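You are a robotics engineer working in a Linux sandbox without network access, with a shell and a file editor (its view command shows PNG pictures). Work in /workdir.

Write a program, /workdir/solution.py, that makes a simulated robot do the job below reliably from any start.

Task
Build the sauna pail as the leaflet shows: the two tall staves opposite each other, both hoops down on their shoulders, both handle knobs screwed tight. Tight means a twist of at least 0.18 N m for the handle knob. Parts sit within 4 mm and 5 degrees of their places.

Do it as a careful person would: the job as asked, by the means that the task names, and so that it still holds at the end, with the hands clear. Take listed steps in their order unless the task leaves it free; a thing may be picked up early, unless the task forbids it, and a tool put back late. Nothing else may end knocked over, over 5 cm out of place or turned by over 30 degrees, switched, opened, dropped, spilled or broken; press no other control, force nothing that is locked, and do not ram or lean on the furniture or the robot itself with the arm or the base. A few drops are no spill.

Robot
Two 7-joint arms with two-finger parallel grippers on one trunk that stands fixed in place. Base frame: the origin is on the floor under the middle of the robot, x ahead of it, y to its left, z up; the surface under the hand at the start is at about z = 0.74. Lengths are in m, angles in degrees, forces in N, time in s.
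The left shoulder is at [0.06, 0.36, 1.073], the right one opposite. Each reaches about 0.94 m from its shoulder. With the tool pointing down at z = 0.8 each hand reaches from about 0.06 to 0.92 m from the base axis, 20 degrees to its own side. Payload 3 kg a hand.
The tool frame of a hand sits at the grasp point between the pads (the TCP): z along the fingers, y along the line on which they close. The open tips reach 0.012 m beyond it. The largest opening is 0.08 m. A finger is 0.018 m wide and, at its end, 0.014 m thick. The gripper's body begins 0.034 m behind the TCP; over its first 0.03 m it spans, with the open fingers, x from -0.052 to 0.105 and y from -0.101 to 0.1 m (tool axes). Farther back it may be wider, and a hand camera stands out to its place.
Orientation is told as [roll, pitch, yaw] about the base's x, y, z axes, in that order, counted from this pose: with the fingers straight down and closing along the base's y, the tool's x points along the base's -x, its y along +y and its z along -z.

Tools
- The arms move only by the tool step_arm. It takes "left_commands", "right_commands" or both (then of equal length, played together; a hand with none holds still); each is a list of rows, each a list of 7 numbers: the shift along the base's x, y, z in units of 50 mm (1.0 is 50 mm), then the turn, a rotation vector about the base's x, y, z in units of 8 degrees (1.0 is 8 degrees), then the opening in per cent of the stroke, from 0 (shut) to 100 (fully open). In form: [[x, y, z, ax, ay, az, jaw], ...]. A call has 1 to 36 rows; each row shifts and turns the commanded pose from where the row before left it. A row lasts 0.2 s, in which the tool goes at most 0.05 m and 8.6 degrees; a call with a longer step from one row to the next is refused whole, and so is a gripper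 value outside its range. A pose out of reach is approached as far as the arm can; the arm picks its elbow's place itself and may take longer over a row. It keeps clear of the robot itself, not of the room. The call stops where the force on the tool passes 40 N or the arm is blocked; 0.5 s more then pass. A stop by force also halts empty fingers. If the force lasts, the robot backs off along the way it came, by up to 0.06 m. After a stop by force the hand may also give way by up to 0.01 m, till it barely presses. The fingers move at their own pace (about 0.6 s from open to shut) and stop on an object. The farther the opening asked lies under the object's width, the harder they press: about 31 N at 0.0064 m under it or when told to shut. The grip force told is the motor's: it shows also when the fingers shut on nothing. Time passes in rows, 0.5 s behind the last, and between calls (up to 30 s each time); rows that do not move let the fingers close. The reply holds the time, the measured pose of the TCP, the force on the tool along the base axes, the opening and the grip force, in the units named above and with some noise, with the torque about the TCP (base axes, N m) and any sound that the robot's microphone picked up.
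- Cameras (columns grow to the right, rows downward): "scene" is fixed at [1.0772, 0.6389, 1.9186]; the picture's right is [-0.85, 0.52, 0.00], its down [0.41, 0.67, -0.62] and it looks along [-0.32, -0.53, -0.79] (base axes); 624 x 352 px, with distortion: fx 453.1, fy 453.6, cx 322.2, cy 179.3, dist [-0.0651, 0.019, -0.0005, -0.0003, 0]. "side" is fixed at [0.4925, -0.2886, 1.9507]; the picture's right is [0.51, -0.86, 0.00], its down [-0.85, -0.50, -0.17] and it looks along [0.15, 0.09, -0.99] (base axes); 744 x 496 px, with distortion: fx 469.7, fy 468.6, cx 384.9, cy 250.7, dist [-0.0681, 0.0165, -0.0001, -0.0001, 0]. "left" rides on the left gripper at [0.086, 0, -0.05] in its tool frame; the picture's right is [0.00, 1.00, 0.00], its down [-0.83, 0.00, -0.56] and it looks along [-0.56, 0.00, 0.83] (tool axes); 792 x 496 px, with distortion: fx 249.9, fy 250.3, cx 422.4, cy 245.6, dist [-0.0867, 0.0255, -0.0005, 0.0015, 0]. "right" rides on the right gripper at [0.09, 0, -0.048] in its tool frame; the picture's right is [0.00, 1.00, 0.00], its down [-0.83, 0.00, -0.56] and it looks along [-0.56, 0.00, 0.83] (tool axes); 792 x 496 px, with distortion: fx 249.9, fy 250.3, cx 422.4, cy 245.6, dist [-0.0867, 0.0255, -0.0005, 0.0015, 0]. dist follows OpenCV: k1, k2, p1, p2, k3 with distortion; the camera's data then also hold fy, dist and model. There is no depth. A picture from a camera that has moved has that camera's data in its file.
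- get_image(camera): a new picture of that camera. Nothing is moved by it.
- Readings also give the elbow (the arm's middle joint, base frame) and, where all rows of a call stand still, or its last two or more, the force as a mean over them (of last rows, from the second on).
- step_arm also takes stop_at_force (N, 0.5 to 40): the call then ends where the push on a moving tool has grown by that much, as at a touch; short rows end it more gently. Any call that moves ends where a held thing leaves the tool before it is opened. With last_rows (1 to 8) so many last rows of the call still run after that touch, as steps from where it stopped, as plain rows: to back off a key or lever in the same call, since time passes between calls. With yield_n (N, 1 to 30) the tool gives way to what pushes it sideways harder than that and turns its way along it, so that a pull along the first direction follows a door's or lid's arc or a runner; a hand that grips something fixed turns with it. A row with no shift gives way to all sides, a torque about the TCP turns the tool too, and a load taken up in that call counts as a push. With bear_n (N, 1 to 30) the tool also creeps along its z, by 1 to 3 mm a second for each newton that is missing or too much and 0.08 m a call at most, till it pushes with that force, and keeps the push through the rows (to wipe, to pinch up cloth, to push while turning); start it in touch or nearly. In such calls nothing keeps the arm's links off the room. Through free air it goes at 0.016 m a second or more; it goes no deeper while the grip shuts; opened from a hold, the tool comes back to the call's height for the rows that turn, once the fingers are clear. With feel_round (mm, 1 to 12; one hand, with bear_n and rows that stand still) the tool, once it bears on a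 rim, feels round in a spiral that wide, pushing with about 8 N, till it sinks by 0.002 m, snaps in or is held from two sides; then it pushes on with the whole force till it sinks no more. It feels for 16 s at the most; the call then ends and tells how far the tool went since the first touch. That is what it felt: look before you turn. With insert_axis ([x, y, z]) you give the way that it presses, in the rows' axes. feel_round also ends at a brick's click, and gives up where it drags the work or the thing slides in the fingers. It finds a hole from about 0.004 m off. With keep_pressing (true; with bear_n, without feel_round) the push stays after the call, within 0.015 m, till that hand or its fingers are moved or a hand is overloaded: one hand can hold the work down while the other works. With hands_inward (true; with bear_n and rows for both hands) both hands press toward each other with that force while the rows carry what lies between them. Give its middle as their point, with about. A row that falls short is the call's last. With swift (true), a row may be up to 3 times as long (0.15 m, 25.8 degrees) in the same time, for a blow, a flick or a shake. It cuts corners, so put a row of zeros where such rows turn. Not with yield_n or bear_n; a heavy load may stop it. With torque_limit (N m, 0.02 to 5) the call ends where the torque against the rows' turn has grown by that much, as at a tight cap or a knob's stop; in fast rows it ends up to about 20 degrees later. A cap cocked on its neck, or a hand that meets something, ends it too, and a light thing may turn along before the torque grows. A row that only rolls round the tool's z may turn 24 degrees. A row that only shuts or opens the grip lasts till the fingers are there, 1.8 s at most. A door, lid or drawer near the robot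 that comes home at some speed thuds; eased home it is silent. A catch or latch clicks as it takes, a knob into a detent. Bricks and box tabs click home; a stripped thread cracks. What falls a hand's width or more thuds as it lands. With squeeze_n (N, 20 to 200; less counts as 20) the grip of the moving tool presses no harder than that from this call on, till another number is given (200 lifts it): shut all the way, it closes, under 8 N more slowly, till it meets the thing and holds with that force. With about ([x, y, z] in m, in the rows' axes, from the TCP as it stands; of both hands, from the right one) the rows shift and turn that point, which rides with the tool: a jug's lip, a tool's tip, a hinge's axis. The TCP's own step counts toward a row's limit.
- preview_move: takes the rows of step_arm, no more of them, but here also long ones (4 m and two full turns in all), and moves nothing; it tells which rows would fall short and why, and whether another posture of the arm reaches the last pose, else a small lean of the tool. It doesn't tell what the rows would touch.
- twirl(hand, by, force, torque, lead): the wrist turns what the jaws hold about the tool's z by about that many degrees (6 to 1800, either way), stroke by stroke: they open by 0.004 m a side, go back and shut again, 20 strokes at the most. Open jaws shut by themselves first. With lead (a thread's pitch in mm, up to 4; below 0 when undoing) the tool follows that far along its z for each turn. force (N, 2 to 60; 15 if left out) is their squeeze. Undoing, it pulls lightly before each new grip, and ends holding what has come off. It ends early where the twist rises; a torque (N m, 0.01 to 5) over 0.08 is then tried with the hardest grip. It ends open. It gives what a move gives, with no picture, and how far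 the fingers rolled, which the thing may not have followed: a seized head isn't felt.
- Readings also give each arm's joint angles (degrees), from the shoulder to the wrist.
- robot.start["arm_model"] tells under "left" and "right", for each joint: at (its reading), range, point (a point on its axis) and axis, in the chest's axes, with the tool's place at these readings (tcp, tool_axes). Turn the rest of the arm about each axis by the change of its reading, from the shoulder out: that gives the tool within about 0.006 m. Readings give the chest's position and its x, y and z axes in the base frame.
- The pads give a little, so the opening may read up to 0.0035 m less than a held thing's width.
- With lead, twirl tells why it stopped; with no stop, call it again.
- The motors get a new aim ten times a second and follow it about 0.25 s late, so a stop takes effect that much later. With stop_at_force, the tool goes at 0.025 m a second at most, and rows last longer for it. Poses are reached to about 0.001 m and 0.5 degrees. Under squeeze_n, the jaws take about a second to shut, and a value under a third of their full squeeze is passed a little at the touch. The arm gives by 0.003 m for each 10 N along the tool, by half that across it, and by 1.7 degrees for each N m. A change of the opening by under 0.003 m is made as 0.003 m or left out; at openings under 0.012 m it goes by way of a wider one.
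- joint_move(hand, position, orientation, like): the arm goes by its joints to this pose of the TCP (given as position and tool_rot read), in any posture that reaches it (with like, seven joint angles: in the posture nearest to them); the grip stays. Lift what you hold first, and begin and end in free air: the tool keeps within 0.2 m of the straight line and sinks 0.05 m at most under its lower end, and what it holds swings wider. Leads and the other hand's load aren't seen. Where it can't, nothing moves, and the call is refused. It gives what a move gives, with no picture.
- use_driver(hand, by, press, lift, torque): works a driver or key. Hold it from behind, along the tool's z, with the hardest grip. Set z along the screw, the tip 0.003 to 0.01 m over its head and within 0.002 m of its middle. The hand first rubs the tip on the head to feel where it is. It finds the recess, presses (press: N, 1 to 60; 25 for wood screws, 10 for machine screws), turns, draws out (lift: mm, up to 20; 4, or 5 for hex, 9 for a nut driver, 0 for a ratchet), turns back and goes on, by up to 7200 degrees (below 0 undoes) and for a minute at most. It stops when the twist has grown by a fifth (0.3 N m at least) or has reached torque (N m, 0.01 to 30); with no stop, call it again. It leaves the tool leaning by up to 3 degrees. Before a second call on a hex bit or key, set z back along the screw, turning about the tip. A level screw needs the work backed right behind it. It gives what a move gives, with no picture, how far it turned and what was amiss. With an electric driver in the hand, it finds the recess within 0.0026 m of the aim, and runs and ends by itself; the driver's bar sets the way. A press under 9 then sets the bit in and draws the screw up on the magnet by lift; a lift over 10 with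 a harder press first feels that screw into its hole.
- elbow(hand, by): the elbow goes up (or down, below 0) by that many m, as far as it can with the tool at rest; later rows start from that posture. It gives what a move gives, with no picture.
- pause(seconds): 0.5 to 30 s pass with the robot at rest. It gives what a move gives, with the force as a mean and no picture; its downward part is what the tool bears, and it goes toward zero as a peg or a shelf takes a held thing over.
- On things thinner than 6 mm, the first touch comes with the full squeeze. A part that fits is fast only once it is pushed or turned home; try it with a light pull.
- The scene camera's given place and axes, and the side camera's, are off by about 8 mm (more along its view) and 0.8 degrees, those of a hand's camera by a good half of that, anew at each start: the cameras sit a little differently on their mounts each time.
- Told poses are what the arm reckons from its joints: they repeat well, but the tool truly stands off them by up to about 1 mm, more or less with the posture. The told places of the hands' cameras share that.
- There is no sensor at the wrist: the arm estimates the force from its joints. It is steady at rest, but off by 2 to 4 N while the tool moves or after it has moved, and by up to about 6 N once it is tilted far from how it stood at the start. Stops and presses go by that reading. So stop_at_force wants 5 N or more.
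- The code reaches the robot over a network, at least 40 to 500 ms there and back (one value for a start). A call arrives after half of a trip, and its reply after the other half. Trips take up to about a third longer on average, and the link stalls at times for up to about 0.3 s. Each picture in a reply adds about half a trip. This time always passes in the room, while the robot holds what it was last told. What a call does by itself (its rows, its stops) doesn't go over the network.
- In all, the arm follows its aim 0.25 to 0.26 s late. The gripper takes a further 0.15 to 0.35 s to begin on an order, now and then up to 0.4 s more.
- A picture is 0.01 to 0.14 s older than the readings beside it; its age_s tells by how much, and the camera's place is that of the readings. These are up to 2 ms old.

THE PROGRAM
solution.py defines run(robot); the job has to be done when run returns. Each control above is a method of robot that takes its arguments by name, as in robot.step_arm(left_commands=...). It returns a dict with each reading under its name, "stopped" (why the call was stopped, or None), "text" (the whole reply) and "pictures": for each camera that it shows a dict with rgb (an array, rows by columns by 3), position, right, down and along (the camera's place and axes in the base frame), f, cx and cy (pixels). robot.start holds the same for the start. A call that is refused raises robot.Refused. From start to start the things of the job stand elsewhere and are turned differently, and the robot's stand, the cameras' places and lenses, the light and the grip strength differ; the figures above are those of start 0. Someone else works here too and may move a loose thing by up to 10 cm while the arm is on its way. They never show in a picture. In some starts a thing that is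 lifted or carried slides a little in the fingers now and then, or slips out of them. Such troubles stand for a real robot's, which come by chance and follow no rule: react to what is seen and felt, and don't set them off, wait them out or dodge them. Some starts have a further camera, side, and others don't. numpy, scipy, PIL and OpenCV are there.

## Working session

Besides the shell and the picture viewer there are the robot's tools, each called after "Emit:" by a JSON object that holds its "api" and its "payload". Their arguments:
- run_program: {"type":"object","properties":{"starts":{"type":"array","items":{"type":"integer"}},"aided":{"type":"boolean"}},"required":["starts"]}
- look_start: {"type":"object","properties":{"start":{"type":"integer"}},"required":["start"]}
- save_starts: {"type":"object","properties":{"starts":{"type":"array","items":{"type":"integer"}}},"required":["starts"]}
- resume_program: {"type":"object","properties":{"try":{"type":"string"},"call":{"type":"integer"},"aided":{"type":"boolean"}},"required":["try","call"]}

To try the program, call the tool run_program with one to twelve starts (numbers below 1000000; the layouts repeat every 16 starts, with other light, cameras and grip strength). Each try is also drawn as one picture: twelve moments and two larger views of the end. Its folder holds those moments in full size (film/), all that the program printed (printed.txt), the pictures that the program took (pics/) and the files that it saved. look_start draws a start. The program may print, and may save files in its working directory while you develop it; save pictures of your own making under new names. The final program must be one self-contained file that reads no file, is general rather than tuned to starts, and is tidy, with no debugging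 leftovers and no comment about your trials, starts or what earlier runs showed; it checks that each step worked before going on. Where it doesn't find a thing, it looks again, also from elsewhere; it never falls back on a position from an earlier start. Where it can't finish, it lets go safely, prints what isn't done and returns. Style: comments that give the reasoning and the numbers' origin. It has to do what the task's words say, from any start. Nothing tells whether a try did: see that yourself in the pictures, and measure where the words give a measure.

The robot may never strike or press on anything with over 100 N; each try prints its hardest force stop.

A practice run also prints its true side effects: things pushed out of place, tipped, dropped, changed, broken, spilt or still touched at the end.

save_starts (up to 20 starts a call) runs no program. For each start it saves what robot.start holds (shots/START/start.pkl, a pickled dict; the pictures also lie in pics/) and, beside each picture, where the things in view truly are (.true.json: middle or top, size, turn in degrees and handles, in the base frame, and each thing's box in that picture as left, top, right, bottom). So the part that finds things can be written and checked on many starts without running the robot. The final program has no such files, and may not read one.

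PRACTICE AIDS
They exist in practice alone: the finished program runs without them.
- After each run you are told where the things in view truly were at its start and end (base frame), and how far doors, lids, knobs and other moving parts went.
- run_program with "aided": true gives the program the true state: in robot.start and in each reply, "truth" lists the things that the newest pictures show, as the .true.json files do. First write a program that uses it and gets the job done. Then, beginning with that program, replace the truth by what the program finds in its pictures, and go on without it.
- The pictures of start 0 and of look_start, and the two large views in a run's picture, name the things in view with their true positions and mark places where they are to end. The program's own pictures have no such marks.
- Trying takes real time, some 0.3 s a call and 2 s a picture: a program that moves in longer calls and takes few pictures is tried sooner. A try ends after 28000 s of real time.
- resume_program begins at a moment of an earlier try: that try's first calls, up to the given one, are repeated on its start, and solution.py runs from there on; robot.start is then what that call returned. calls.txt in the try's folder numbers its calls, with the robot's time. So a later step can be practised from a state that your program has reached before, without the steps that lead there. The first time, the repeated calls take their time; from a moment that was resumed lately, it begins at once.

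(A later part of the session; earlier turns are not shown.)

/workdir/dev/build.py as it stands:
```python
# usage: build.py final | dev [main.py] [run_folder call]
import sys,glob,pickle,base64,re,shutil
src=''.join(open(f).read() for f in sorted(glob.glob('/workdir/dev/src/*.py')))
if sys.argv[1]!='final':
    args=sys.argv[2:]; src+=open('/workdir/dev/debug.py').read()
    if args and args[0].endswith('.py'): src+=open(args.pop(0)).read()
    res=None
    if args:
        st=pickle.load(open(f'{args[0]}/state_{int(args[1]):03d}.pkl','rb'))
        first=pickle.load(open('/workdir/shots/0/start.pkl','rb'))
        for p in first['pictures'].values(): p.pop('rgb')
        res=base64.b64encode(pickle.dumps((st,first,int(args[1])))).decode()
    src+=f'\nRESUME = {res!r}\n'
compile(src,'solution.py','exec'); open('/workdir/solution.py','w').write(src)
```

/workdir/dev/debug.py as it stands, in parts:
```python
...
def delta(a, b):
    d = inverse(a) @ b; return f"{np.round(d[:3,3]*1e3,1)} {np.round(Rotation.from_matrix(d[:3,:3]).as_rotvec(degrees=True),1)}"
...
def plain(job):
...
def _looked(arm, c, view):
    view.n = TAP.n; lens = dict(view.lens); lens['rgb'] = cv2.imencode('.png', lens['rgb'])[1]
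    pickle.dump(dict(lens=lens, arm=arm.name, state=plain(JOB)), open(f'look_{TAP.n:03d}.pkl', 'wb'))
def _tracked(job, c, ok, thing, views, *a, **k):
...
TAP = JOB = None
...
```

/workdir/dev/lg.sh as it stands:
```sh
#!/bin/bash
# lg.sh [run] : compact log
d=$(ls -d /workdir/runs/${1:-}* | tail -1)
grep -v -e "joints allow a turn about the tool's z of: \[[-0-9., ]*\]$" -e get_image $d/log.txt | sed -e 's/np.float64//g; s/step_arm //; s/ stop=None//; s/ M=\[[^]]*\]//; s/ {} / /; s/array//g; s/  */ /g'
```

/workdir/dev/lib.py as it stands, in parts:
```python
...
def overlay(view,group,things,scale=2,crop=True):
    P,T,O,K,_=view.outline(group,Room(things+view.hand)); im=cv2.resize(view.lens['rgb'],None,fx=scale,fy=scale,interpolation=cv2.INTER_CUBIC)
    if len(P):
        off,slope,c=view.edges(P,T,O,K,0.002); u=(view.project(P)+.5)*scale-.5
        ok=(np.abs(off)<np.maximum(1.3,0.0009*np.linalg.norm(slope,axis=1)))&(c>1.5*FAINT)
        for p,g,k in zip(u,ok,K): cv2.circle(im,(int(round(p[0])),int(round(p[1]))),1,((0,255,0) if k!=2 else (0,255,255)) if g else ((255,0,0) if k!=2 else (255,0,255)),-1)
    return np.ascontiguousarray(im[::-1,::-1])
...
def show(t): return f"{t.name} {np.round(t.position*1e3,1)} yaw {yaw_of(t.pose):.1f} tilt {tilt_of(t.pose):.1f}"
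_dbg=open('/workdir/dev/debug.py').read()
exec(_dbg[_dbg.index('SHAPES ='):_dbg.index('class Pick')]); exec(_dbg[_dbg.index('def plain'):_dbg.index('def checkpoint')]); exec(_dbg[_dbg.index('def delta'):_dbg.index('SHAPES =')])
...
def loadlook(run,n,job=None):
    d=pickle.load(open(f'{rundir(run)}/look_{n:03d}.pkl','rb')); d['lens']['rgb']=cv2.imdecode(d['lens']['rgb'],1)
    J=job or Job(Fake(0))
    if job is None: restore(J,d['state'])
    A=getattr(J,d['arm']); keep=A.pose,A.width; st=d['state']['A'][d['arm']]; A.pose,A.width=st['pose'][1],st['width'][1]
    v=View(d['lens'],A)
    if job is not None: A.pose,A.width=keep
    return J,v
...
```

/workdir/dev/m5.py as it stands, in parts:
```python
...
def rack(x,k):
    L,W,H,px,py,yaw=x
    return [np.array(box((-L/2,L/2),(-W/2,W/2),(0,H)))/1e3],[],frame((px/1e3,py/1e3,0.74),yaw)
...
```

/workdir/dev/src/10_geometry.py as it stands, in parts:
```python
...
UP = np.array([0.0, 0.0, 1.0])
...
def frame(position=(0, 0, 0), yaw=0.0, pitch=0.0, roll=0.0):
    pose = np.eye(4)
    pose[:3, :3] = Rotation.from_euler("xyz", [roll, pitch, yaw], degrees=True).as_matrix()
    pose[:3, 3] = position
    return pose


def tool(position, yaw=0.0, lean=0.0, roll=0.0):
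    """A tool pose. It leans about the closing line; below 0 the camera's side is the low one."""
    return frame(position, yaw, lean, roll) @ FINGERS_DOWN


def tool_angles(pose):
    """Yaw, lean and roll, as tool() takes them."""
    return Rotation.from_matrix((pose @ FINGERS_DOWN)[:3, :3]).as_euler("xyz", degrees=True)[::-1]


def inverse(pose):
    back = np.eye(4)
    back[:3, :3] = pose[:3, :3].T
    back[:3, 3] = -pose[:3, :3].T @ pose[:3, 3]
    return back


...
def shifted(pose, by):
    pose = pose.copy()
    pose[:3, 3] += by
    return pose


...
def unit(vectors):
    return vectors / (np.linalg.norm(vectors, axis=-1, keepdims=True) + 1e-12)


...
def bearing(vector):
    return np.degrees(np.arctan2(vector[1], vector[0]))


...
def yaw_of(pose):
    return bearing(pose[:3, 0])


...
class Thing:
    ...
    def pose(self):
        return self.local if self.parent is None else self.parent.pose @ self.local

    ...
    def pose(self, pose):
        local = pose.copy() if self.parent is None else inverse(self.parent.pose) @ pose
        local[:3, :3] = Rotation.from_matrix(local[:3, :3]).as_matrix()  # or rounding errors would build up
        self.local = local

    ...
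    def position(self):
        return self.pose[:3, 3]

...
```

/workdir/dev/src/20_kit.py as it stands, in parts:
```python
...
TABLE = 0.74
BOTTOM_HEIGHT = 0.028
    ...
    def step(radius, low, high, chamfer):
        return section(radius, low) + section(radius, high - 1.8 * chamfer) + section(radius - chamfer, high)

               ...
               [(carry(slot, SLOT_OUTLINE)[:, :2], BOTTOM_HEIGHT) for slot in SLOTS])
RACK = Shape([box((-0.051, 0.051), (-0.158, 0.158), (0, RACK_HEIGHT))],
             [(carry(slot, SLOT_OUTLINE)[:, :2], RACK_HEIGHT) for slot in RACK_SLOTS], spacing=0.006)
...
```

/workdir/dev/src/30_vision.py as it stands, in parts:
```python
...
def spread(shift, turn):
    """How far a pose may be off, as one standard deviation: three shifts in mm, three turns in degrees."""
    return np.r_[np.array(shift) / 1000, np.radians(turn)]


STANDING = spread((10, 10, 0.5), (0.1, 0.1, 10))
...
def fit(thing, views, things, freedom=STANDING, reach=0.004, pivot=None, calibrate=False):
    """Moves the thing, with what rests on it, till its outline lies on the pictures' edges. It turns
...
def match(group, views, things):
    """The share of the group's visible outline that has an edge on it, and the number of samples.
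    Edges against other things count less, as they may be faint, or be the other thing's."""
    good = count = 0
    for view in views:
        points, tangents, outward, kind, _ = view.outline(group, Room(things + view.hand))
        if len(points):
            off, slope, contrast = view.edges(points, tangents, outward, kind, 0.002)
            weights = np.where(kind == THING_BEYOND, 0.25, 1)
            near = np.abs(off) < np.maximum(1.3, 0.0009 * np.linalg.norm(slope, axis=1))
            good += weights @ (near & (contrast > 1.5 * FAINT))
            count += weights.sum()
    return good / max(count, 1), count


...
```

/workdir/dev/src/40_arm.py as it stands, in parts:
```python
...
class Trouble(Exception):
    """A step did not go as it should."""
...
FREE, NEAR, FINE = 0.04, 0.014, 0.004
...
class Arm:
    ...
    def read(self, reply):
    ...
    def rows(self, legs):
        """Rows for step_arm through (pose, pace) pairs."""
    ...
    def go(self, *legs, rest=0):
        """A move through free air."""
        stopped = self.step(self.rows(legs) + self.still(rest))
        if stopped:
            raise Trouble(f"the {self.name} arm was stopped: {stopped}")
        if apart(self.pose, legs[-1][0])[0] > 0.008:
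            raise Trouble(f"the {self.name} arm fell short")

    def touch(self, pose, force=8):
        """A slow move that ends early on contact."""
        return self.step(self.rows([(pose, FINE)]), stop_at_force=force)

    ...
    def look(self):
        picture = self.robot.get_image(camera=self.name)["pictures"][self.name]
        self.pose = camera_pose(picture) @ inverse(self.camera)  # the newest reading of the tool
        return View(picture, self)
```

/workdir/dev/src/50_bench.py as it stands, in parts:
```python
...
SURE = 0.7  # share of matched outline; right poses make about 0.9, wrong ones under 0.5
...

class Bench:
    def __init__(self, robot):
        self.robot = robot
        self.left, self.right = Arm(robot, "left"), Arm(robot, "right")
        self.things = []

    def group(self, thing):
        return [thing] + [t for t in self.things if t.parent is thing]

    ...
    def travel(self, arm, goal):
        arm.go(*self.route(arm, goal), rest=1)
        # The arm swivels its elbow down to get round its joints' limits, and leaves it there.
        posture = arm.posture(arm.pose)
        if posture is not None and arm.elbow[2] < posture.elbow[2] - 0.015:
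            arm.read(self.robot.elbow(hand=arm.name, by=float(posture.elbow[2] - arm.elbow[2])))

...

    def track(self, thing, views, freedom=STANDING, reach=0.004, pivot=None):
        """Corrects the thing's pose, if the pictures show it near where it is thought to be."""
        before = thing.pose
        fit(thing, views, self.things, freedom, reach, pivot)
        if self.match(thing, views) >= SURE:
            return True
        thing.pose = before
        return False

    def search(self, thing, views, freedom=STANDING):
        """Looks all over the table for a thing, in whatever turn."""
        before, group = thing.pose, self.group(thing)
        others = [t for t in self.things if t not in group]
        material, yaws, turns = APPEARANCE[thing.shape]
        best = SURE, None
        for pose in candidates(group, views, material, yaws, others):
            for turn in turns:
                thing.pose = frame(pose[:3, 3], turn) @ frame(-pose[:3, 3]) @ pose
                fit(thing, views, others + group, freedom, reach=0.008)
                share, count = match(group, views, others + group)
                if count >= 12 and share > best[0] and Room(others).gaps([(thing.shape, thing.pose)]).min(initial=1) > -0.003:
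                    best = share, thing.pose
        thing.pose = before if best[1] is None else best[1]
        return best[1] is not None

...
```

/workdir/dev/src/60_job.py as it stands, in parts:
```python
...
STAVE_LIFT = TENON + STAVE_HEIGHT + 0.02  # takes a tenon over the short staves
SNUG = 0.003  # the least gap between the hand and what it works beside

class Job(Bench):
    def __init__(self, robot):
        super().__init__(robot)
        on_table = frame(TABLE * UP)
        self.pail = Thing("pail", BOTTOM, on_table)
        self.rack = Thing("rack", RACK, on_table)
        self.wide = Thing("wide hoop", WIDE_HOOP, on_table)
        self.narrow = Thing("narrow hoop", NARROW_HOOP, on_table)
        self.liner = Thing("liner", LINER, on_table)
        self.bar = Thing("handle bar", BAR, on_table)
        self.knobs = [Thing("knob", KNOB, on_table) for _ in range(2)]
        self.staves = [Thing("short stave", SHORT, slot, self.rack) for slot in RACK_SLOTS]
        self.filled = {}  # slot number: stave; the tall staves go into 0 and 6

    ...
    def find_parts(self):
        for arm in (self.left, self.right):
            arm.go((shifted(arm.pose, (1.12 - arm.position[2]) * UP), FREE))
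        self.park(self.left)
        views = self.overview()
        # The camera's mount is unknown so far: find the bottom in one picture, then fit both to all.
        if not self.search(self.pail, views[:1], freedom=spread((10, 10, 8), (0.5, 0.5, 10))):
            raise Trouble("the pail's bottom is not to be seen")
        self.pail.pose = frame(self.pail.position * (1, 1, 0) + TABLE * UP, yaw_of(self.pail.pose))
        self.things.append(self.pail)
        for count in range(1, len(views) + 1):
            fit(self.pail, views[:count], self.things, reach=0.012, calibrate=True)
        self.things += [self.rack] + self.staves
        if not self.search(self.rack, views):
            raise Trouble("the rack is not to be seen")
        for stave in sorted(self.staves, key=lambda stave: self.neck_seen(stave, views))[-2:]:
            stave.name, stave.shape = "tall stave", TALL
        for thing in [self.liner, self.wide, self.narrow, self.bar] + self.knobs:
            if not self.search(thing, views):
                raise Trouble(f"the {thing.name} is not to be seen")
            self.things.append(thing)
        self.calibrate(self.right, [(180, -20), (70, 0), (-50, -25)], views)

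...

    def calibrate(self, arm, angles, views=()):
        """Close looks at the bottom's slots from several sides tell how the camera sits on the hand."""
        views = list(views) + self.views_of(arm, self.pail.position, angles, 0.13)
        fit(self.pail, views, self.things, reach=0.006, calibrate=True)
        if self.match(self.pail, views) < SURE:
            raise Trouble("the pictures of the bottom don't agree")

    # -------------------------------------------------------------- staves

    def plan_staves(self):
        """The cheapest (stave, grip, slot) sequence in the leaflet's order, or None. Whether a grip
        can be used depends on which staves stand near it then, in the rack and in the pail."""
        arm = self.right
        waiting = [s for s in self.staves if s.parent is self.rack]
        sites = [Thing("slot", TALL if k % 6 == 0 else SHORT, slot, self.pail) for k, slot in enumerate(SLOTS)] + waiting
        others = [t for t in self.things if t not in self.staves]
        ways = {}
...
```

View /workdir/v/a.png

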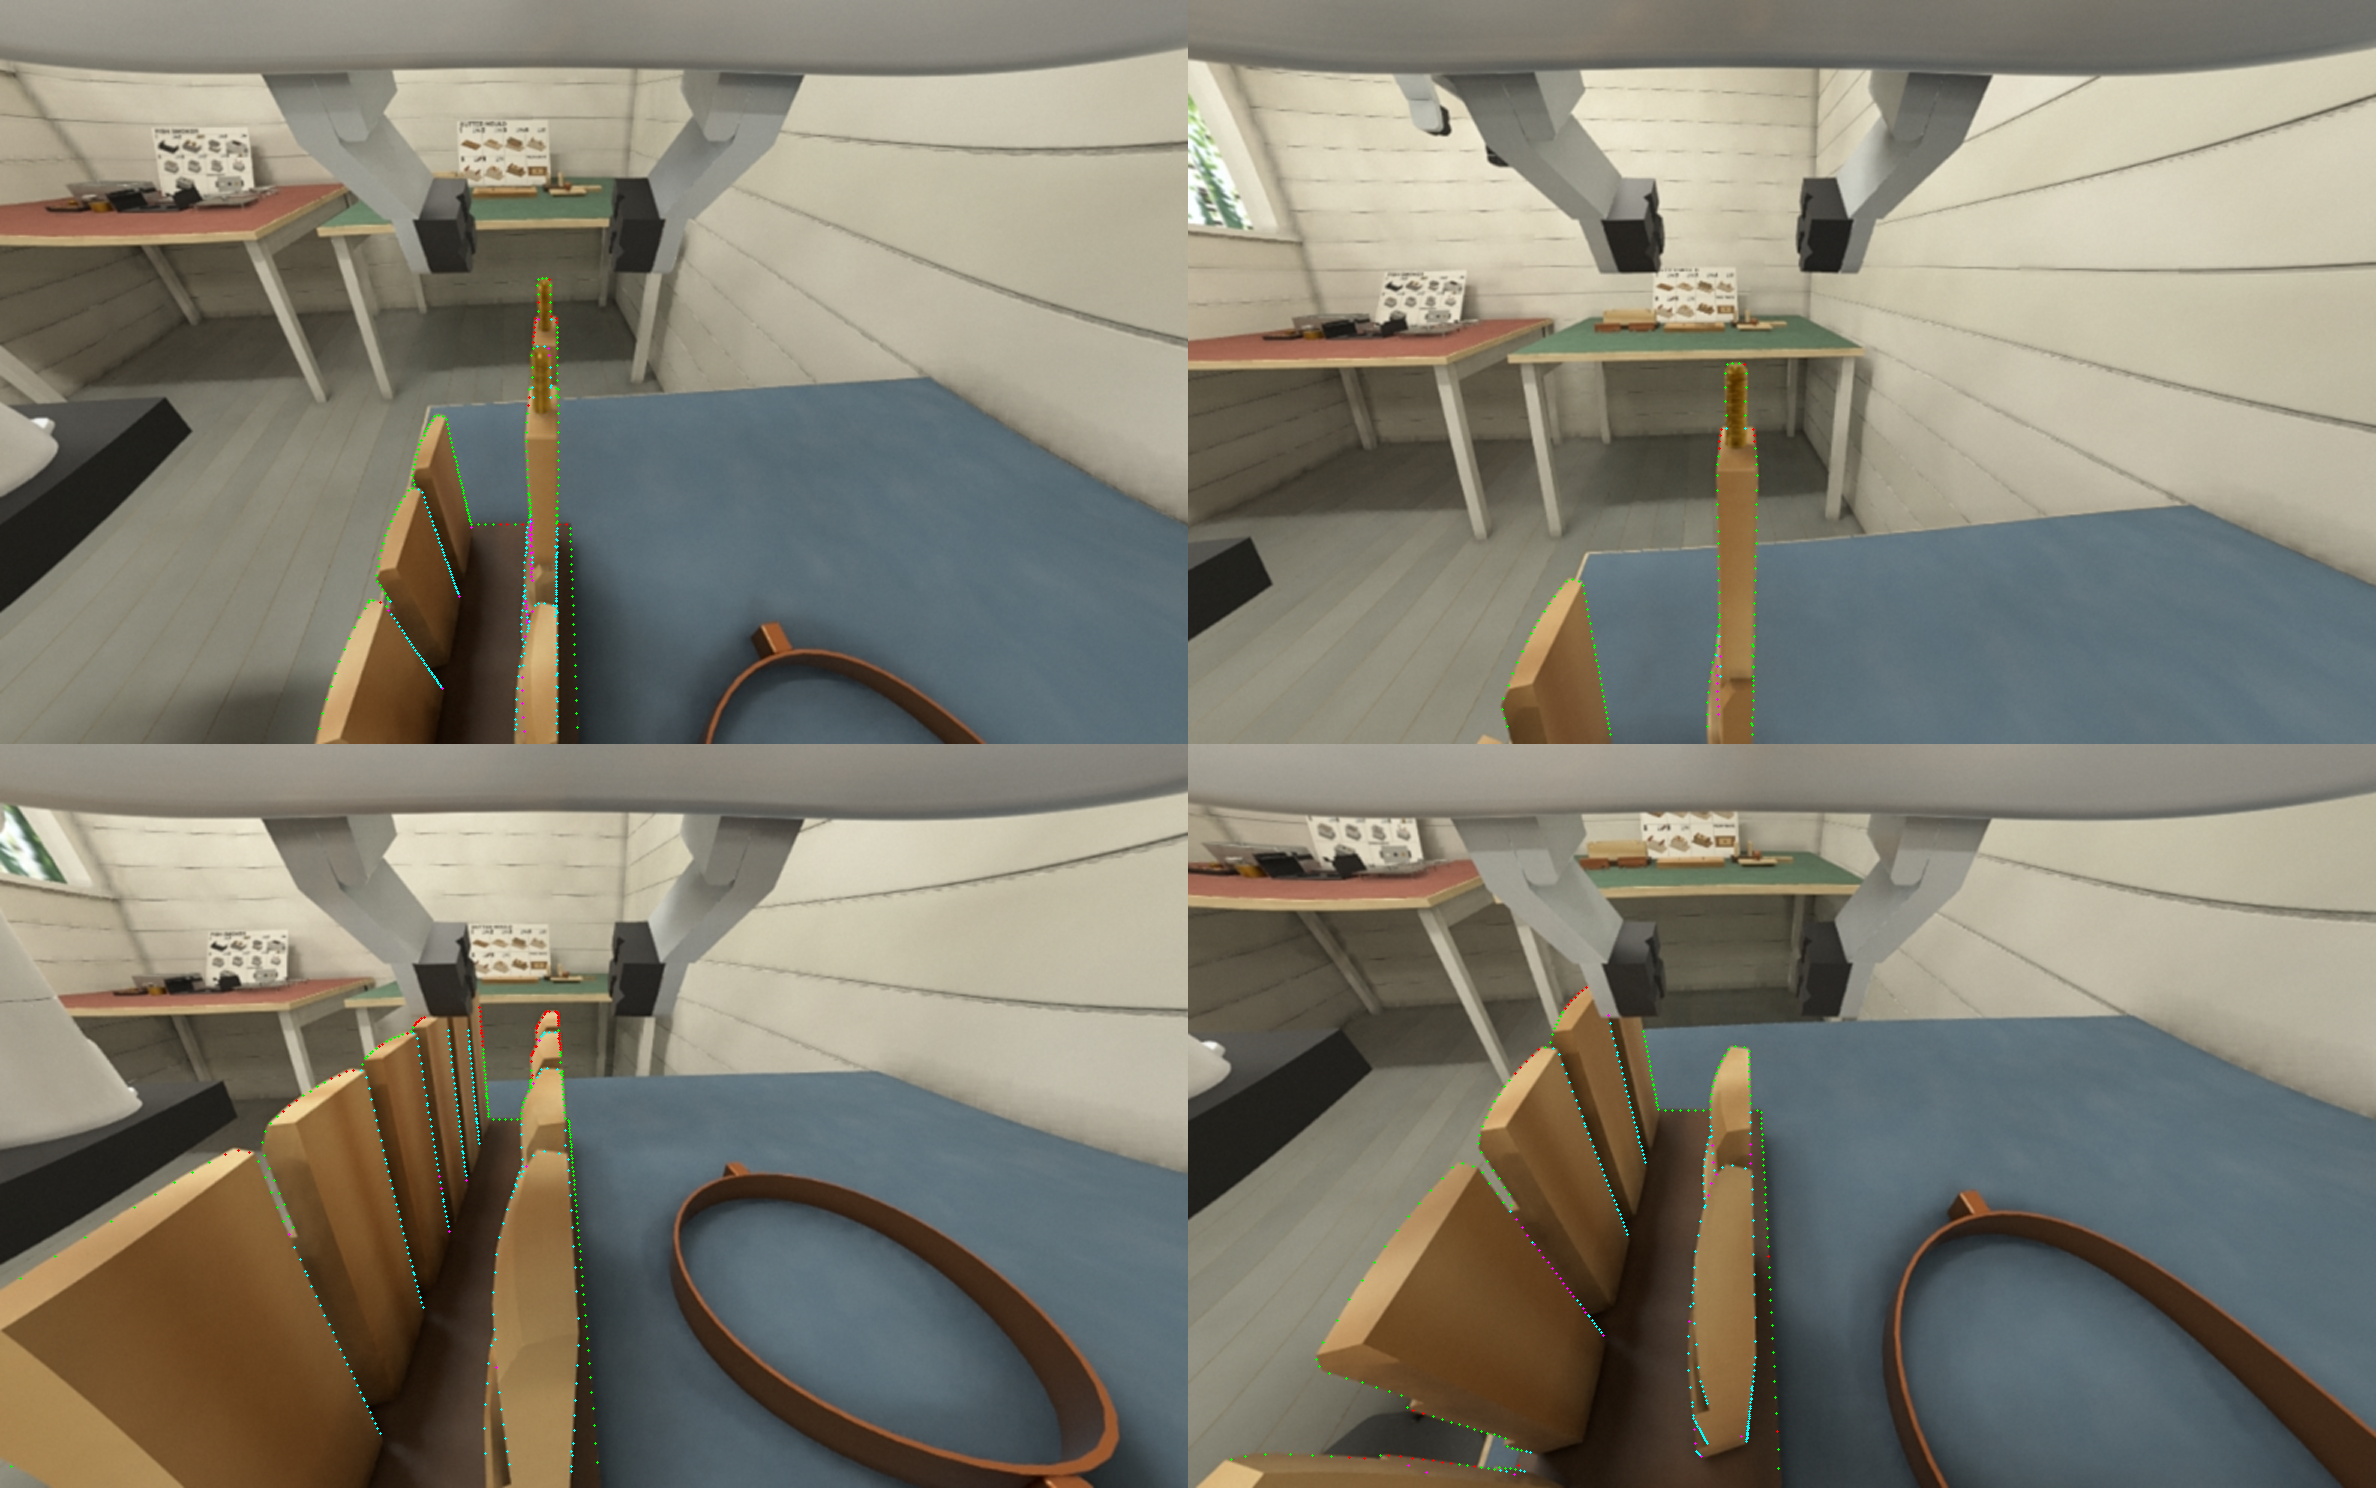

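```bash
cd /workdir && sed -i 's/box((-0.051, 0.051), (-0.158, 0.158), (0, RACK_HEIGHT))/box((-0.0513, 0.0513), (-0.1588, 0.1588), (0, RACK_HEIGHT))/' dev/src/20_kit.py && cat > /tmp/a.py <<'E'
exec(open('dev/lib.py').read())
for n in (20,25,27,32,45,49,51,56,60):
    J,v=loadlook(8,n)
    for t in (J.pail,J.rack): t.pose=frame((*t.position[:2],0.7403),yaw_of(t.pose))
    p=J.rack.pose; fit(J.rack,[v],J.things); a=match(J.group(J.rack),[v],J.things)[0]; J.rack.pose=p
    fit(J.rack,[v],J.things,spread((3,3,3),(1,1,1)),pivot=v.pose); print(n,v.lens.get('age_s'),round(a,2),round(match(J.group(J.rack),[v],J.things)[0],2),delta(v.pose,J.rack.pose@inverse(p)@v.pose),np.round(tool_angles(J.right.pose)))
    if n in (45,25):
        J.rack.pose=p
        for s in J.staves:
            if s.parent is J.rack:
                q=s.pose; fit(s,[v],J.things,spread((.3,.3,.3),(1,1,1))); print('   ',delta(q,s.pose),np.round(match([s],[v],J.things),2))
E
python /tmp/a.py; dev/lg.sh 008 | grep -A1 -e '^#4[0-9] ' | cut -c1-200
```

```text
20 0.028 0.9 0.9 [0.3 0.2 0.2] [-0.1 -0.1 -0.1] [ 85. -20.  -0.]
25 0.031 0.59 0.67 [0.3 3.8 3.2] [ 0.7 -0.1  0.2] [124. -20.   0.]
    [-0.   0.1 -0.2] [-0.8 -0.7  0.3] [ 0.67 30.  ]
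    [ 0.   0.  -0.1] [-0.6 -0.5  0.7] [ 0.69 18.75]
    [-0.  -0.   0.1] [0.4 0.1 0.2] [ 0.38 19.75]
    [-0.  -0.1  0.2] [ 0.8  0.4 -0. ] [ 0.78 19.5 ]
    [-0.1 -0.  -0. ] [-0.  -0.3 -0.1] [ 0.74 13.25]
    [-0.1 -0.1  0. ] [ 0.1  0.1 -0.3] [ 0.53 16.  ]
    [-0.3 -0.  -0.1] [-0.5  0.   1.3] [  0.67 129.25]
    [-0. -0. -0.] [-0.6  1.6  0. ] [ 0.51 37.5 ]
    [ 0. -0.  0.] [ 0.3  0.3 -0.4] [ 0.79 14.25]
    [ 0. -0.  0.] [ 0.3  0.3 -0.4] [ 1. 12.]
    [ 0.  -0.   0.1] [ 0.3  0.2 -0.6] [ 0.99 20.5 ]
27 0.036 0.64 0.71 [0.8 3.1 0.9] [ 0.5 -0.1  0.1] [124. -22.  -0.]
32 0.031 0.92 0.9 [-0.4  0.2  0.2] [ 0.   0.2 -0.1] [ 85. -40.  -0.]
45 0.034 0.73 0.74 [ 1.4  0.2 -1.2] [ 0.  -0.2 -0.1] [ 85. -30.  -0.]
    [-0.1 -0.  -0. ] [-0.2  1.3 -0.3] [ 0.9 29. ]
    [ 0.1  0.  -0. ] [-0.   0.   0.5] [1.   7.25]
    [ 0.1  0.1 -0.2] [-0.6 -0.  -0.1] [ 0.77 17.75]
    [0.2 0.  0.2] [0.5 0.5 0.5] [ 0.89 23.25]
    [ 0.5  0.3 -0. ] [-0.1  0.2  0.3] [ 0.64 25.  ]
    [0.6 0.6 0.2] [0.  0.5 0. ] [ 0.83 25.75]
    [-0.  0. -0.] [-0.2 -0.6  0.1] [ 0.33 30.  ]
    [-0.  -0.   0.1] [-0.  -0.3 -0.4] [ 0.58 21.5 ]
    [ 0.2 -0.   0.3] [-0.2  0.3 -0.2] [ 0.95 20.  ]
    [0.2 0.  0.3] [-0.3  0.5 -0.3] [ 0.94 13.  ]
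49 0.051 0.75 0.75 [-0.3  1.2  1.1] [ 0.1 -0.1  0.1] [153. -30.  -0.]
51 0.031 0.84 0.84 [0.1 0.2 3.1] [-0.1 -0.2  0. ] [153. -30.   0.]
56 0.03 0.87 0.87 [ 0.7  0.7 -0.3] [-0.  -0.2 -0. ] [ 85. -14.  -0.]
60 0.054 0.79 0.79 [-1.5  0.5 -0.9] [ 0.1  0.1 -0.1] [-177.  -14.    0.]
#40 t=97.5 right rows=4 p=[0.804, -0.1327, 0.9768] r=[0.0, -41.3, -56.1] F=[-0.3, -0.7, 2.2] w=0.0101 g=31.0 q=[43, 49, -28, 72, -24, 59, 93]
#41 t=100.1 right rows=9 {'stop_at_force': 8} p=[0.8026, -0.133, 0.9544] r=[0.4, -41.3, -55.9] F=[0.3, -0.1, 2.3] w=0.0101 g=30.1 q=[43, 50, -28, 73, -24, 56, 94] stop=stopped in row 9 (right hand): t
 right joints allow a turn about the tool's z of: [50.0, -310.0] | stopped in row 9 (right hand): the force on the tool changed by as much as was asked; the commanded pose now lies on the row's line, 
#42 t=101.4 right rows=2 p=[0.8026, -0.133, 0.9544] r=[0.4, -41.3, -55.9] F=[-0.1, 0.0, 2.1] w=0.0361 g=0.0 q=[43, 50, -28, 73, -24, 56, 94]
 > STATE 42 set_stave short stave [-90. -30. 0.] 7
#43 t=110.0 right rows=35 p=[0.6322, 0.0166, 0.9259] r=[-0.2, -29.8, 84.5] F=[1.0, -0.3, -1.1] w=0.0361 g=0.1 q=[-16, 40, 50, 110, -8, 27, -56]
#44 t=111.4 elbow right rows=0 {'by': 0.03378167140401933} p=[0.632, 0.0168, 0.9263] r=[0.0, -30.0, 84.5] F=[1.8, -1.7, -0.8] w=0.0361 g=0.1 q=[6, 30, 27, 109, 24, 29, -77]
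 > arrived [-0. 0.5 0.5] [ 0.1 -0.1 0.3] posture (-88, 1, (0.552), ([ 0.25, -0.25, 1.31])) elbow [ 0.28 -0.3 1.31]
--
#46 t=113.9 right rows=9 p=[0.6303, 0.0131, 0.8784] r=[0.0, -30.0, 84.6] F=[2.2, -0.1, 0.1] w=0.0361 g=0.0 q=[5, 35, 28, 109, 24, 24, -79]
#47 t=115.3 right rows=2 p=[0.6303, 0.013, 0.8784] r=[0.0, -30.0, 84.6] F=[2.2, 0.0, 0.2] w=0.0118 g=31.3 q=[5, 35, 28, 109, 24, 24, -79]
#48 t=123.7 right rows=34 p=[0.7052, -0.2565, 1.0433] r=[-0.4, -29.8, 153.2] F=[0.7, -1.0, -0.1] w=0.0118 g=31.3 q=[-12, 42, 27, 63, 1, 102, -141]
 > arrived [-0.4 -0.3 0. ] [ 0.3 0.1 -0. ] posture (-150, 2, (0.687), ([ 0.33, -0.34, 1.26])) elbow [ 0.33 -0.38 1.26]
```

```bash
cd /workdir && python - <<'E'
p='dev/src/30_vision.py'; s=open(p).read()
s=s.replace("np.maximum(1.3, 0.0009 * np.linalg.norm(slope, axis=1))","np.maximum(1.5, 0.0012 * np.linalg.norm(slope, axis=1))")
open(p,'w').write(s)
for p in ('dev/lib.py','dev/debug.py'):
    s=open(p).read(); s=s.replace("np.maximum(1.3,0.0009","np.maximum(1.5,0.0012").replace("np.maximum(1.3, 0.0009","np.maximum(1.5, 0.0012"); open(p,'w').write(s)
p='dev/debug.py'; s=open(p).read()
s=s.replace("dict(lens=lens, arm=arm.name, state=plain(JOB))","dict(lens=lens, arm=arm.name, state=plain(JOB), truth=TAP.last.get('truth'))")
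open(p,'w').write(s)
p='dev/src/50_bench.py'; s=open(p).read()
a=s.index('    def track('); b=s.index('    def search(')
s=s[:a]+'''    def track(self, thing, views, freedom=STANDING, reach=0.004, pivot=None, start=None):
        """Corrects the thing's pose, if the pictures show it near where it is thought to be. The fit
        sets out from what is known without it, level on the table, so that errors don't add up."""
        before = thing.pose
        thing.pose = on_table(before) if start is None else start
        fit(thing, views, self.things, freedom, reach, pivot)
        if self.match(thing, views) >= SURE:
            return True
        thing.pose = before
        return False

'''+s[b:]
s=s.replace('''class Bench:''','''def on_table(pose):
    return frame((*pose[:2, 3], TABLE), yaw_of(pose))


class Bench:''')
open(p,'w').write(s)
p='dev/src/60_job.py'; s=open(p).read()
s=s.replace("on_table = frame(TABLE * UP)","somewhere = frame(TABLE * UP)").replace(", on_table)",", somewhere)")
s=s.replace("self.pail.pose = frame(self.pail.position * (1, 1, 0) + TABLE * UP, yaw_of(self.pail.pose))","self.pail.pose = on_table(self.pail.pose)")
s=s.replace('''    # -------------------------------------------------------------- staves
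''','''    def bring_near(self):
        """Draws the bottom, under two fingertips, to where the right hand reaches its far side."""
        arm = self.right
        away = (self.pail.position - arm.shoulder) * (1, 1, 0)
        if np.linalg.norm(away) < NEAR_ENOUGH + 0.005:
            return
        shift = NEAR_ENOUGH * unit(away) - away
        pose = tool(self.pail.position - 0.02 * unit(away) + (BOTTOM_HEIGHT + FINGERTIP) * UP, bearing(away))
        self.travel(arm, shifted(pose, 0.02 * UP))
        arm.touch(shifted(pose, -0.004 * UP))
        arm.step(arm.rows([(shifted(arm.pose, shift), 0.006)]), bear_n=10)
        arm.go((shifted(arm.pose, 0.1 * UP), NEAR), rest=1)
        self.pail.pose = shifted(self.pail.pose, shift)
        views = [arm.look()]
        if not (self.track(self.pail, views) or self.search(self.pail, views)):
            raise Trouble("the pail is not where it was")

    # -------------------------------------------------------------- staves
''')
s=s.replace("SNUG = 0.003","FINGERTIP = 0.012\nNEAR_ENOUGH = 0.695  # from the right shoulder; the upright hand reaches 0.79 m\nSNUG = 0.003")
open(p,'w').write(s)
E
cat > dev/m6.py <<'E'
def MAIN(robot):
    job = Job(robot); job.find_parts(); job.bring_near()
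    T = {t['name']: t for t in (TAP.last.get('truth') or [])}
    print('pail', np.round(job.pail.position, 4), 'truth', T.get('pail bottom', {}).get('centre'))
E
python dev/build.py dev dev/m6.py
```

```text
(no output)
```

Emit:
{"api": "run_program", "payload": {"starts": [1,4,5,6,7,13], "aided": true}}

```text
start 1: the program ran to its end; ended at 48 s after 18 calls; force stops 0; side effects: none; picture: runs/009_start1/film.png
truly, at the start (base frame, m): pail bottom middle [0.726, -0.207, 0.754], turned -79.0 degrees; tall handle stave middle [0.619, 0.243, 0.866], turned 93.0 degrees; short stave middle [0.569, -0.026, 0.819], turned 93.0 degrees; short stave middle [0.566, 0.027, 0.819], turned 93.0 degrees; short stave middle [0.562, 0.08, 0.819], turned 93.0 degrees; short stave middle [0.559, 0.133, 0.819], turned 93.0 degrees; short stave middle [0.556, 0.186, 0.819], turned 93.0 degrees; tall handle stave middle [0.622, 0.19, 0.866], turned 93.0 degrees; short stave middle [0.553, 0.239, 0.819], turned 93.0 degrees; short stave middle [0.635, -0.022, 0.819], turned 93.0 degrees; short stave middle [0.631, 0.031, 0.819], turned 93.0 degrees; short stave middle [0.628, 0.084, 0.819], turned 93.0 degrees; short stave middle [0.625, 0.137, 0.819], turned 93.0 degrees; wide hoop middle [0.866, 0.105, 0.752], turned -55.0 degrees; narrow hoop middle [0.81, -0.45, 0.747], turned -90.0 degrees; pail liner middle [0.631, -0.617, 0.809], turned -85.0 degrees
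truly, at the end (base frame, m): pail bottom middle [0.726, -0.207, 0.754], turned -79.0 degrees; tall handle stave middle [0.619, 0.243, 0.866], turned 93.0 degrees; short stave middle [0.569, -0.026, 0.819], turned 93.0 degrees; short stave middle [0.566, 0.027, 0.819], turned 93.0 degrees; short stave middle [0.562, 0.08, 0.819], turned 93.0 degrees; short stave middle [0.559, 0.133, 0.819], turned 93.0 degrees; short stave middle [0.556, 0.186, 0.819], turned 93.0 degrees; tall handle stave middle [0.622, 0.19, 0.866], turned 93.0 degrees; short stave middle [0.553, 0.239, 0.819], turned 93.0 degrees; short stave middle [0.635, -0.022, 0.819], turned 93.0 degrees; short stave middle [0.631, 0.031, 0.819], turned 93.0 degrees; short stave middle [0.628, 0.084, 0.819], turned 93.0 degrees; short stave middle [0.625, 0.137, 0.819], turned 93.0 degrees; wide hoop middle [0.866, 0.105, 0.752], turned -55.0 degrees; narrow hoop middle [0.81, -0.45, 0.747], turned -90.0 degrees; pail liner middle [0.631, -0.617, 0.809], turned -85.0 degrees
pail [ 0.7266 -0.2083  0.7406] truth [0.726, -0.207, 0.754]
calls 18 clock 48.3 cpu 18

start 4: the program ran to its end; ended at 60 s after 23 calls; force stops 0; side effects: none; picture: runs/009_start4/film.png
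truly, at the start (base frame, m): pail bottom middle [0.782, -0.209, 0.754], turned -74.0 degrees; tall handle stave middle [0.664, 0.233, 0.866], turned 89.0 degrees; short stave middle [0.595, -0.032, 0.819], turned 89.0 degrees; short stave middle [0.596, 0.021, 0.819], turned 89.0 degrees; short stave middle [0.596, 0.074, 0.819], turned 89.0 degrees; short stave middle [0.597, 0.127, 0.819], turned 89.0 degrees; short stave middle [0.598, 0.18, 0.819], turned 89.0 degrees; tall handle stave middle [0.664, 0.18, 0.866], turned 89.0 degrees; short stave middle [0.598, 0.233, 0.819], turned 89.0 degrees; short stave middle [0.661, -0.032, 0.819], turned 89.0 degrees; short stave middle [0.662, 0.021, 0.819], turned 89.0 degrees; short stave middle [0.662, 0.074, 0.819], turned 89.0 degrees; short stave middle [0.663, 0.127, 0.819], turned 89.0 degrees; wide hoop middle [0.808, 0.086, 0.752], turned -95.0 degrees; narrow hoop middle [0.825, -0.454, 0.747], turned -91.0 degrees; pail liner middle [0.619, -0.553, 0.809], turned -85.0 degrees
truly, at the end (base frame, m): pail bottom middle [0.801, -0.164, 0.754], turned -72.0 degrees; tall handle stave middle [0.664, 0.233, 0.866], turned 89.0 degrees; short stave middle [0.595, -0.032, 0.819], turned 89.0 degrees; short stave middle [0.596, 0.021, 0.819], turned 89.0 degrees; short stave middle [0.596, 0.074, 0.819], turned 89.0 degrees; short stave middle [0.597, 0.127, 0.819], turned 89.0 degrees; short stave middle [0.598, 0.18, 0.819], turned 89.0 degrees; tall handle stave middle [0.664, 0.18, 0.866], turned 89.0 degrees; short stave middle [0.598, 0.233, 0.819], turned 89.0 degrees; short stave middle [0.661, -0.032, 0.819], turned 89.0 degrees; short stave middle [0.662, 0.021, 0.819], turned 89.0 degrees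; short stave middle [0.662, 0.074, 0.819], turned 89.0 degrees; short stave middle [0.663, 0.127, 0.819], turned 89.0 degrees; wide hoop middle [0.808, 0.086, 0.752], turned -95.0 degrees; narrow hoop middle [0.825, -0.454, 0.747], turned -91.0 degrees; pail liner middle [0.619, -0.553, 0.809], turned -85.0 degrees
pail [ 0.8015 -0.1627  0.7407] truth [0.801, -0.164, 0.754]
calls 23 clock 59.8 cpu 19

start 5: the program ran to its end; ended at 20 s after 11 calls; force stops 0; side effects: none; picture: runs/009_start5/film.png
truly, at the start (base frame, m): pail bottom middle [0.775, -0.219, 0.754], turned -87.0 degrees; tall handle stave middle [0.659, 0.257, 0.866], turned 84.0 degrees; short stave middle [0.566, 0.001, 0.819], turned 84.0 degrees; short stave middle [0.571, 0.054, 0.819], turned 84.0 degrees; short stave middle [0.577, 0.106, 0.819], turned 84.0 degrees; short stave middle [0.583, 0.159, 0.819], turned 84.0 degrees; short stave middle [0.588, 0.212, 0.819], turned 84.0 degrees; tall handle stave middle [0.654, 0.205, 0.866], turned 84.0 degrees; short stave middle [0.594, 0.264, 0.819], turned 84.0 degrees; short stave middle [0.631, -0.006, 0.819], turned 84.0 degrees; short stave middle [0.637, 0.047, 0.819], turned 84.0 degrees; short stave middle [0.643, 0.099, 0.819], turned 84.0 degrees; short stave middle [0.648, 0.152, 0.819], turned 84.0 degrees; wide hoop middle [0.853, 0.038, 0.752], turned -92.0 degrees; narrow hoop middle [0.817, -0.462, 0.747], turned -89.0 degrees; pail liner middle [0.634, -0.552, 0.809], turned -92.0 degrees
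truly, at the end (base frame, m): pail bottom middle [0.775, -0.219, 0.754], turned -87.0 degrees; tall handle stave middle [0.659, 0.257, 0.866], turned 84.0 degrees; short stave middle [0.566, 0.001, 0.819], turned 84.0 degrees; short stave middle [0.571, 0.054, 0.819], turned 84.0 degrees; short stave middle [0.577, 0.106, 0.819], turned 84.0 degrees; short stave middle [0.583, 0.159, 0.819], turned 84.0 degrees; short stave middle [0.588, 0.212, 0.819], turned 84.0 degrees; tall handle stave middle [0.654, 0.205, 0.866], turned 84.0 degrees; short stave middle [0.594, 0.264, 0.819], turned 84.0 degrees; short stave middle [0.631, -0.006, 0.819], turned 84.0 degrees; short stave middle [0.637, 0.047, 0.819], turned 84.0 degrees; short stave middle [0.643, 0.099, 0.819], turned 84.0 degrees; short stave middle [0.648, 0.152, 0.819], turned 84.0 degrees; wide hoop middle [0.853, 0.038, 0.752], turned -92.0 degrees; narrow hoop middle [0.817, -0.462, 0.747], turned -89.0 degrees; pail liner middle [0.634, -0.552, 0.809], turned -92.0 degrees
Traceback (most recent call last):
  File "solution.py", line 1175, in run
    try: (MAIN if 'MAIN' in globals() else _run)(TAP)
         ~~~~~~~~~~~~~~~~~~~~~~~~~~~~~~~~~~~~~~~^^^^^
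  File "solution.py", line 1179, in MAIN
    job = Job(robot); job.find_parts(); job.bring_near()
                      ~~~~~~~~~~~~~~^^
  File "solution.py", line 950, in find_parts
    raise Trouble(f"the {thing.name} is not to be seen")
<run_path>.Trouble: the liner is not to be seen

calls 11 clock 19.7 cpu 6

start 6: the program ran to its end; ended at 52 s after 18 calls; force stops 0; side effects: none; picture: runs/009_start6/film.png
truly, at the start (base frame, m): pail bottom middle [0.73, -0.187, 0.754], turned -97.0 degrees; tall handle stave middle [0.638, 0.249, 0.866], turned 94.0 degrees; short stave middle [0.592, -0.02, 0.819], turned 94.0 degrees; short stave middle [0.588, 0.033, 0.819], turned 94.0 degrees; short stave middle [0.584, 0.085, 0.819], turned 94.0 degrees; short stave middle [0.58, 0.138, 0.819], turned 94.0 degrees; short stave middle [0.576, 0.191, 0.819], turned 94.0 degrees; tall handle stave middle [0.642, 0.196, 0.866], turned 94.0 degrees; short stave middle [0.572, 0.244, 0.819], turned 94.0 degrees; short stave middle [0.658, -0.015, 0.819], turned 94.0 degrees; short stave middle [0.654, 0.038, 0.819], turned 94.0 degrees; short stave middle [0.65, 0.091, 0.819], turned 94.0 degrees; short stave middle [0.646, 0.143, 0.819], turned 94.0 degrees; wide hoop middle [0.898, 0.094, 0.752], turned -84.0 degrees; narrow hoop middle [0.81, -0.467, 0.747], turned -90.0 degrees; pail liner middle [0.627, -0.584, 0.809], turned -85.0 degrees
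truly, at the end (base frame, m): pail bottom middle [0.73, -0.187, 0.754], turned -97.0 degrees; tall handle stave middle [0.638, 0.249, 0.866], turned 94.0 degrees; short stave middle [0.592, -0.02, 0.819], turned 94.0 degrees; short stave middle [0.588, 0.033, 0.819], turned 94.0 degrees; short stave middle [0.584, 0.085, 0.819], turned 94.0 degrees; short stave middle [0.58, 0.138, 0.819], turned 94.0 degrees; short stave middle [0.576, 0.191, 0.819], turned 94.0 degrees; tall handle stave middle [0.642, 0.196, 0.866], turned 94.0 degrees; short stave middle [0.572, 0.244, 0.819], turned 94.0 degrees; short stave middle [0.658, -0.015, 0.819], turned 94.0 degrees; short stave middle [0.654, 0.038, 0.819], turned 94.0 degrees; short stave middle [0.65, 0.091, 0.819], turned 94.0 degrees; short stave middle [0.646, 0.143, 0.819], turned 94.0 degrees; wide hoop middle [0.898, 0.094, 0.752], turned -84.0 degrees; narrow hoop middle [0.81, -0.467, 0.747], turned -90.0 degrees; pail liner middle [0.627, -0.584, 0.809], turned -85.0 degrees
pail [ 0.7313 -0.1872  0.7417] truth [0.73, -0.187, 0.754]
calls 18 clock 51.8 cpu 18

start 7: the program ran to its end; ended at 65 s after 23 calls; force stops 0; side effects: none; picture: runs/009_start7/film.png
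truly, at the start (base frame, m): pail bottom middle [0.775, -0.187, 0.754], turned -76.0 degrees; tall handle stave middle [0.656, 0.252, 0.866], turned 86.0 degrees; short stave middle [0.574, -0.009, 0.819], turned 86.0 degrees; short stave middle [0.577, 0.044, 0.819], turned 86.0 degrees; short stave middle [0.58, 0.097, 0.819], turned 86.0 degrees; short stave middle [0.584, 0.15, 0.819], turned 86.0 degrees; short stave middle [0.587, 0.203, 0.819], turned 86.0 degrees; tall handle stave middle [0.653, 0.199, 0.866], turned 86.0 degrees; short stave middle [0.59, 0.256, 0.819], turned 86.0 degrees; short stave middle [0.64, -0.013, 0.819], turned 86.0 degrees; short stave middle [0.643, 0.04, 0.819], turned 86.0 degrees; short stave middle [0.646, 0.093, 0.819], turned 86.0 degrees; short stave middle [0.65, 0.146, 0.819], turned 86.0 degrees; wide hoop middle [0.853, 0.084, 0.752], turned -106.0 degrees; narrow hoop middle [0.816, -0.454, 0.747], turned -100.0 degrees; pail liner middle [0.613, -0.55, 0.809], turned -86.0 degrees
truly, at the end (base frame, m): pail bottom middle [0.738, -0.196, 0.754], turned -76.0 degrees; tall handle stave middle [0.656, 0.252, 0.866], turned 86.0 degrees; short stave middle [0.574, -0.009, 0.819], turned 86.0 degrees; short stave middle [0.577, 0.044, 0.819], turned 86.0 degrees; short stave middle [0.58, 0.097, 0.819], turned 86.0 degrees; short stave middle [0.584, 0.15, 0.819], turned 86.0 degrees; short stave middle [0.587, 0.203, 0.819], turned 86.0 degrees; tall handle stave middle [0.653, 0.199, 0.866], turned 86.0 degrees; short stave middle [0.59, 0.256, 0.819], turned 86.0 degrees; short stave middle [0.64, -0.013, 0.819], turned 86.0 degrees; short stave middle [0.643, 0.04, 0.819], turned 86.0 degrees; short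 stave middle [0.646, 0.093, 0.819], turned 86.0 degrees; short stave middle [0.65, 0.146, 0.819], turned 86.0 degrees; wide hoop middle [0.853, 0.084, 0.752], turned -106.0 degrees; narrow hoop middle [0.816, -0.454, 0.747], turned -100.0 degrees; pail liner middle [0.613, -0.55, 0.809], turned -86.0 degrees
pail [ 0.7371 -0.1955  0.74  ] truth [0.738, -0.196, 0.754]
calls 23 clock 64.9 cpu 19

start 13: the program ran to its end; ended at 70 s after 23 calls; force stops 0; side effects: none; picture: runs/009_start13/film.png
truly, at the start (base frame, m): pail bottom middle [0.76, -0.196, 0.754], turned -71.0 degrees; tall handle stave middle [0.622, 0.256, 0.866], turned 92.0 degrees; short stave middle [0.564, -0.011, 0.819], turned 92.0 degrees; short stave middle [0.562, 0.042, 0.819], turned 92.0 degrees; short stave middle [0.561, 0.095, 0.819], turned 92.0 degrees; short stave middle [0.559, 0.148, 0.819], turned 92.0 degrees; short stave middle [0.558, 0.201, 0.819], turned 92.0 degrees; tall handle stave middle [0.624, 0.203, 0.866], turned 92.0 degrees; short stave middle [0.557, 0.254, 0.819], turned 92.0 degrees; short stave middle [0.63, -0.009, 0.819], turned 92.0 degrees; short stave middle [0.628, 0.044, 0.819], turned 92.0 degrees; short stave middle [0.627, 0.097, 0.819], turned 92.0 degrees; short stave middle [0.625, 0.15, 0.819], turned 92.0 degrees; wide hoop middle [0.89, 0.091, 0.752], turned -115.0 degrees; narrow hoop middle [0.827, -0.496, 0.747], turned -92.0 degrees; pail liner middle [0.627, -0.589, 0.809], turned -83.0 degrees
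truly, at the end (base frame, m): pail bottom middle [0.743, -0.199, 0.754], turned -69.0 degrees; tall handle stave middle [0.622, 0.256, 0.866], turned 92.0 degrees; short stave middle [0.564, -0.011, 0.819], turned 92.0 degrees; short stave middle [0.562, 0.042, 0.819], turned 92.0 degrees; short stave middle [0.561, 0.095, 0.819], turned 92.0 degrees; short stave middle [0.559, 0.148, 0.819], turned 92.0 degrees; short stave middle [0.558, 0.201, 0.819], turned 92.0 degrees; tall handle stave middle [0.624, 0.203, 0.866], turned 92.0 degrees; short stave middle [0.557, 0.254, 0.819], turned 92.0 degrees; short stave middle [0.63, -0.009, 0.819], turned 92.0 degrees; short stave middle [0.628, 0.044, 0.819], turned 92.0 degrees; short stave middle [0.627, 0.097, 0.819], turned 92.0 degrees; short stave middle [0.625, 0.15, 0.819], turned 92.0 degrees; wide hoop middle [0.89, 0.091, 0.752], turned -115.0 degrees; narrow hoop middle [0.827, -0.496, 0.747], turned -92.0 degrees; pail liner middle [0.627, -0.589, 0.809], turned -83.0 degrees
pail [ 0.7424 -0.2004  0.7399] truth [0.743, -0.199, 0.754]
calls 23 clock 68.8 cpu 18
```

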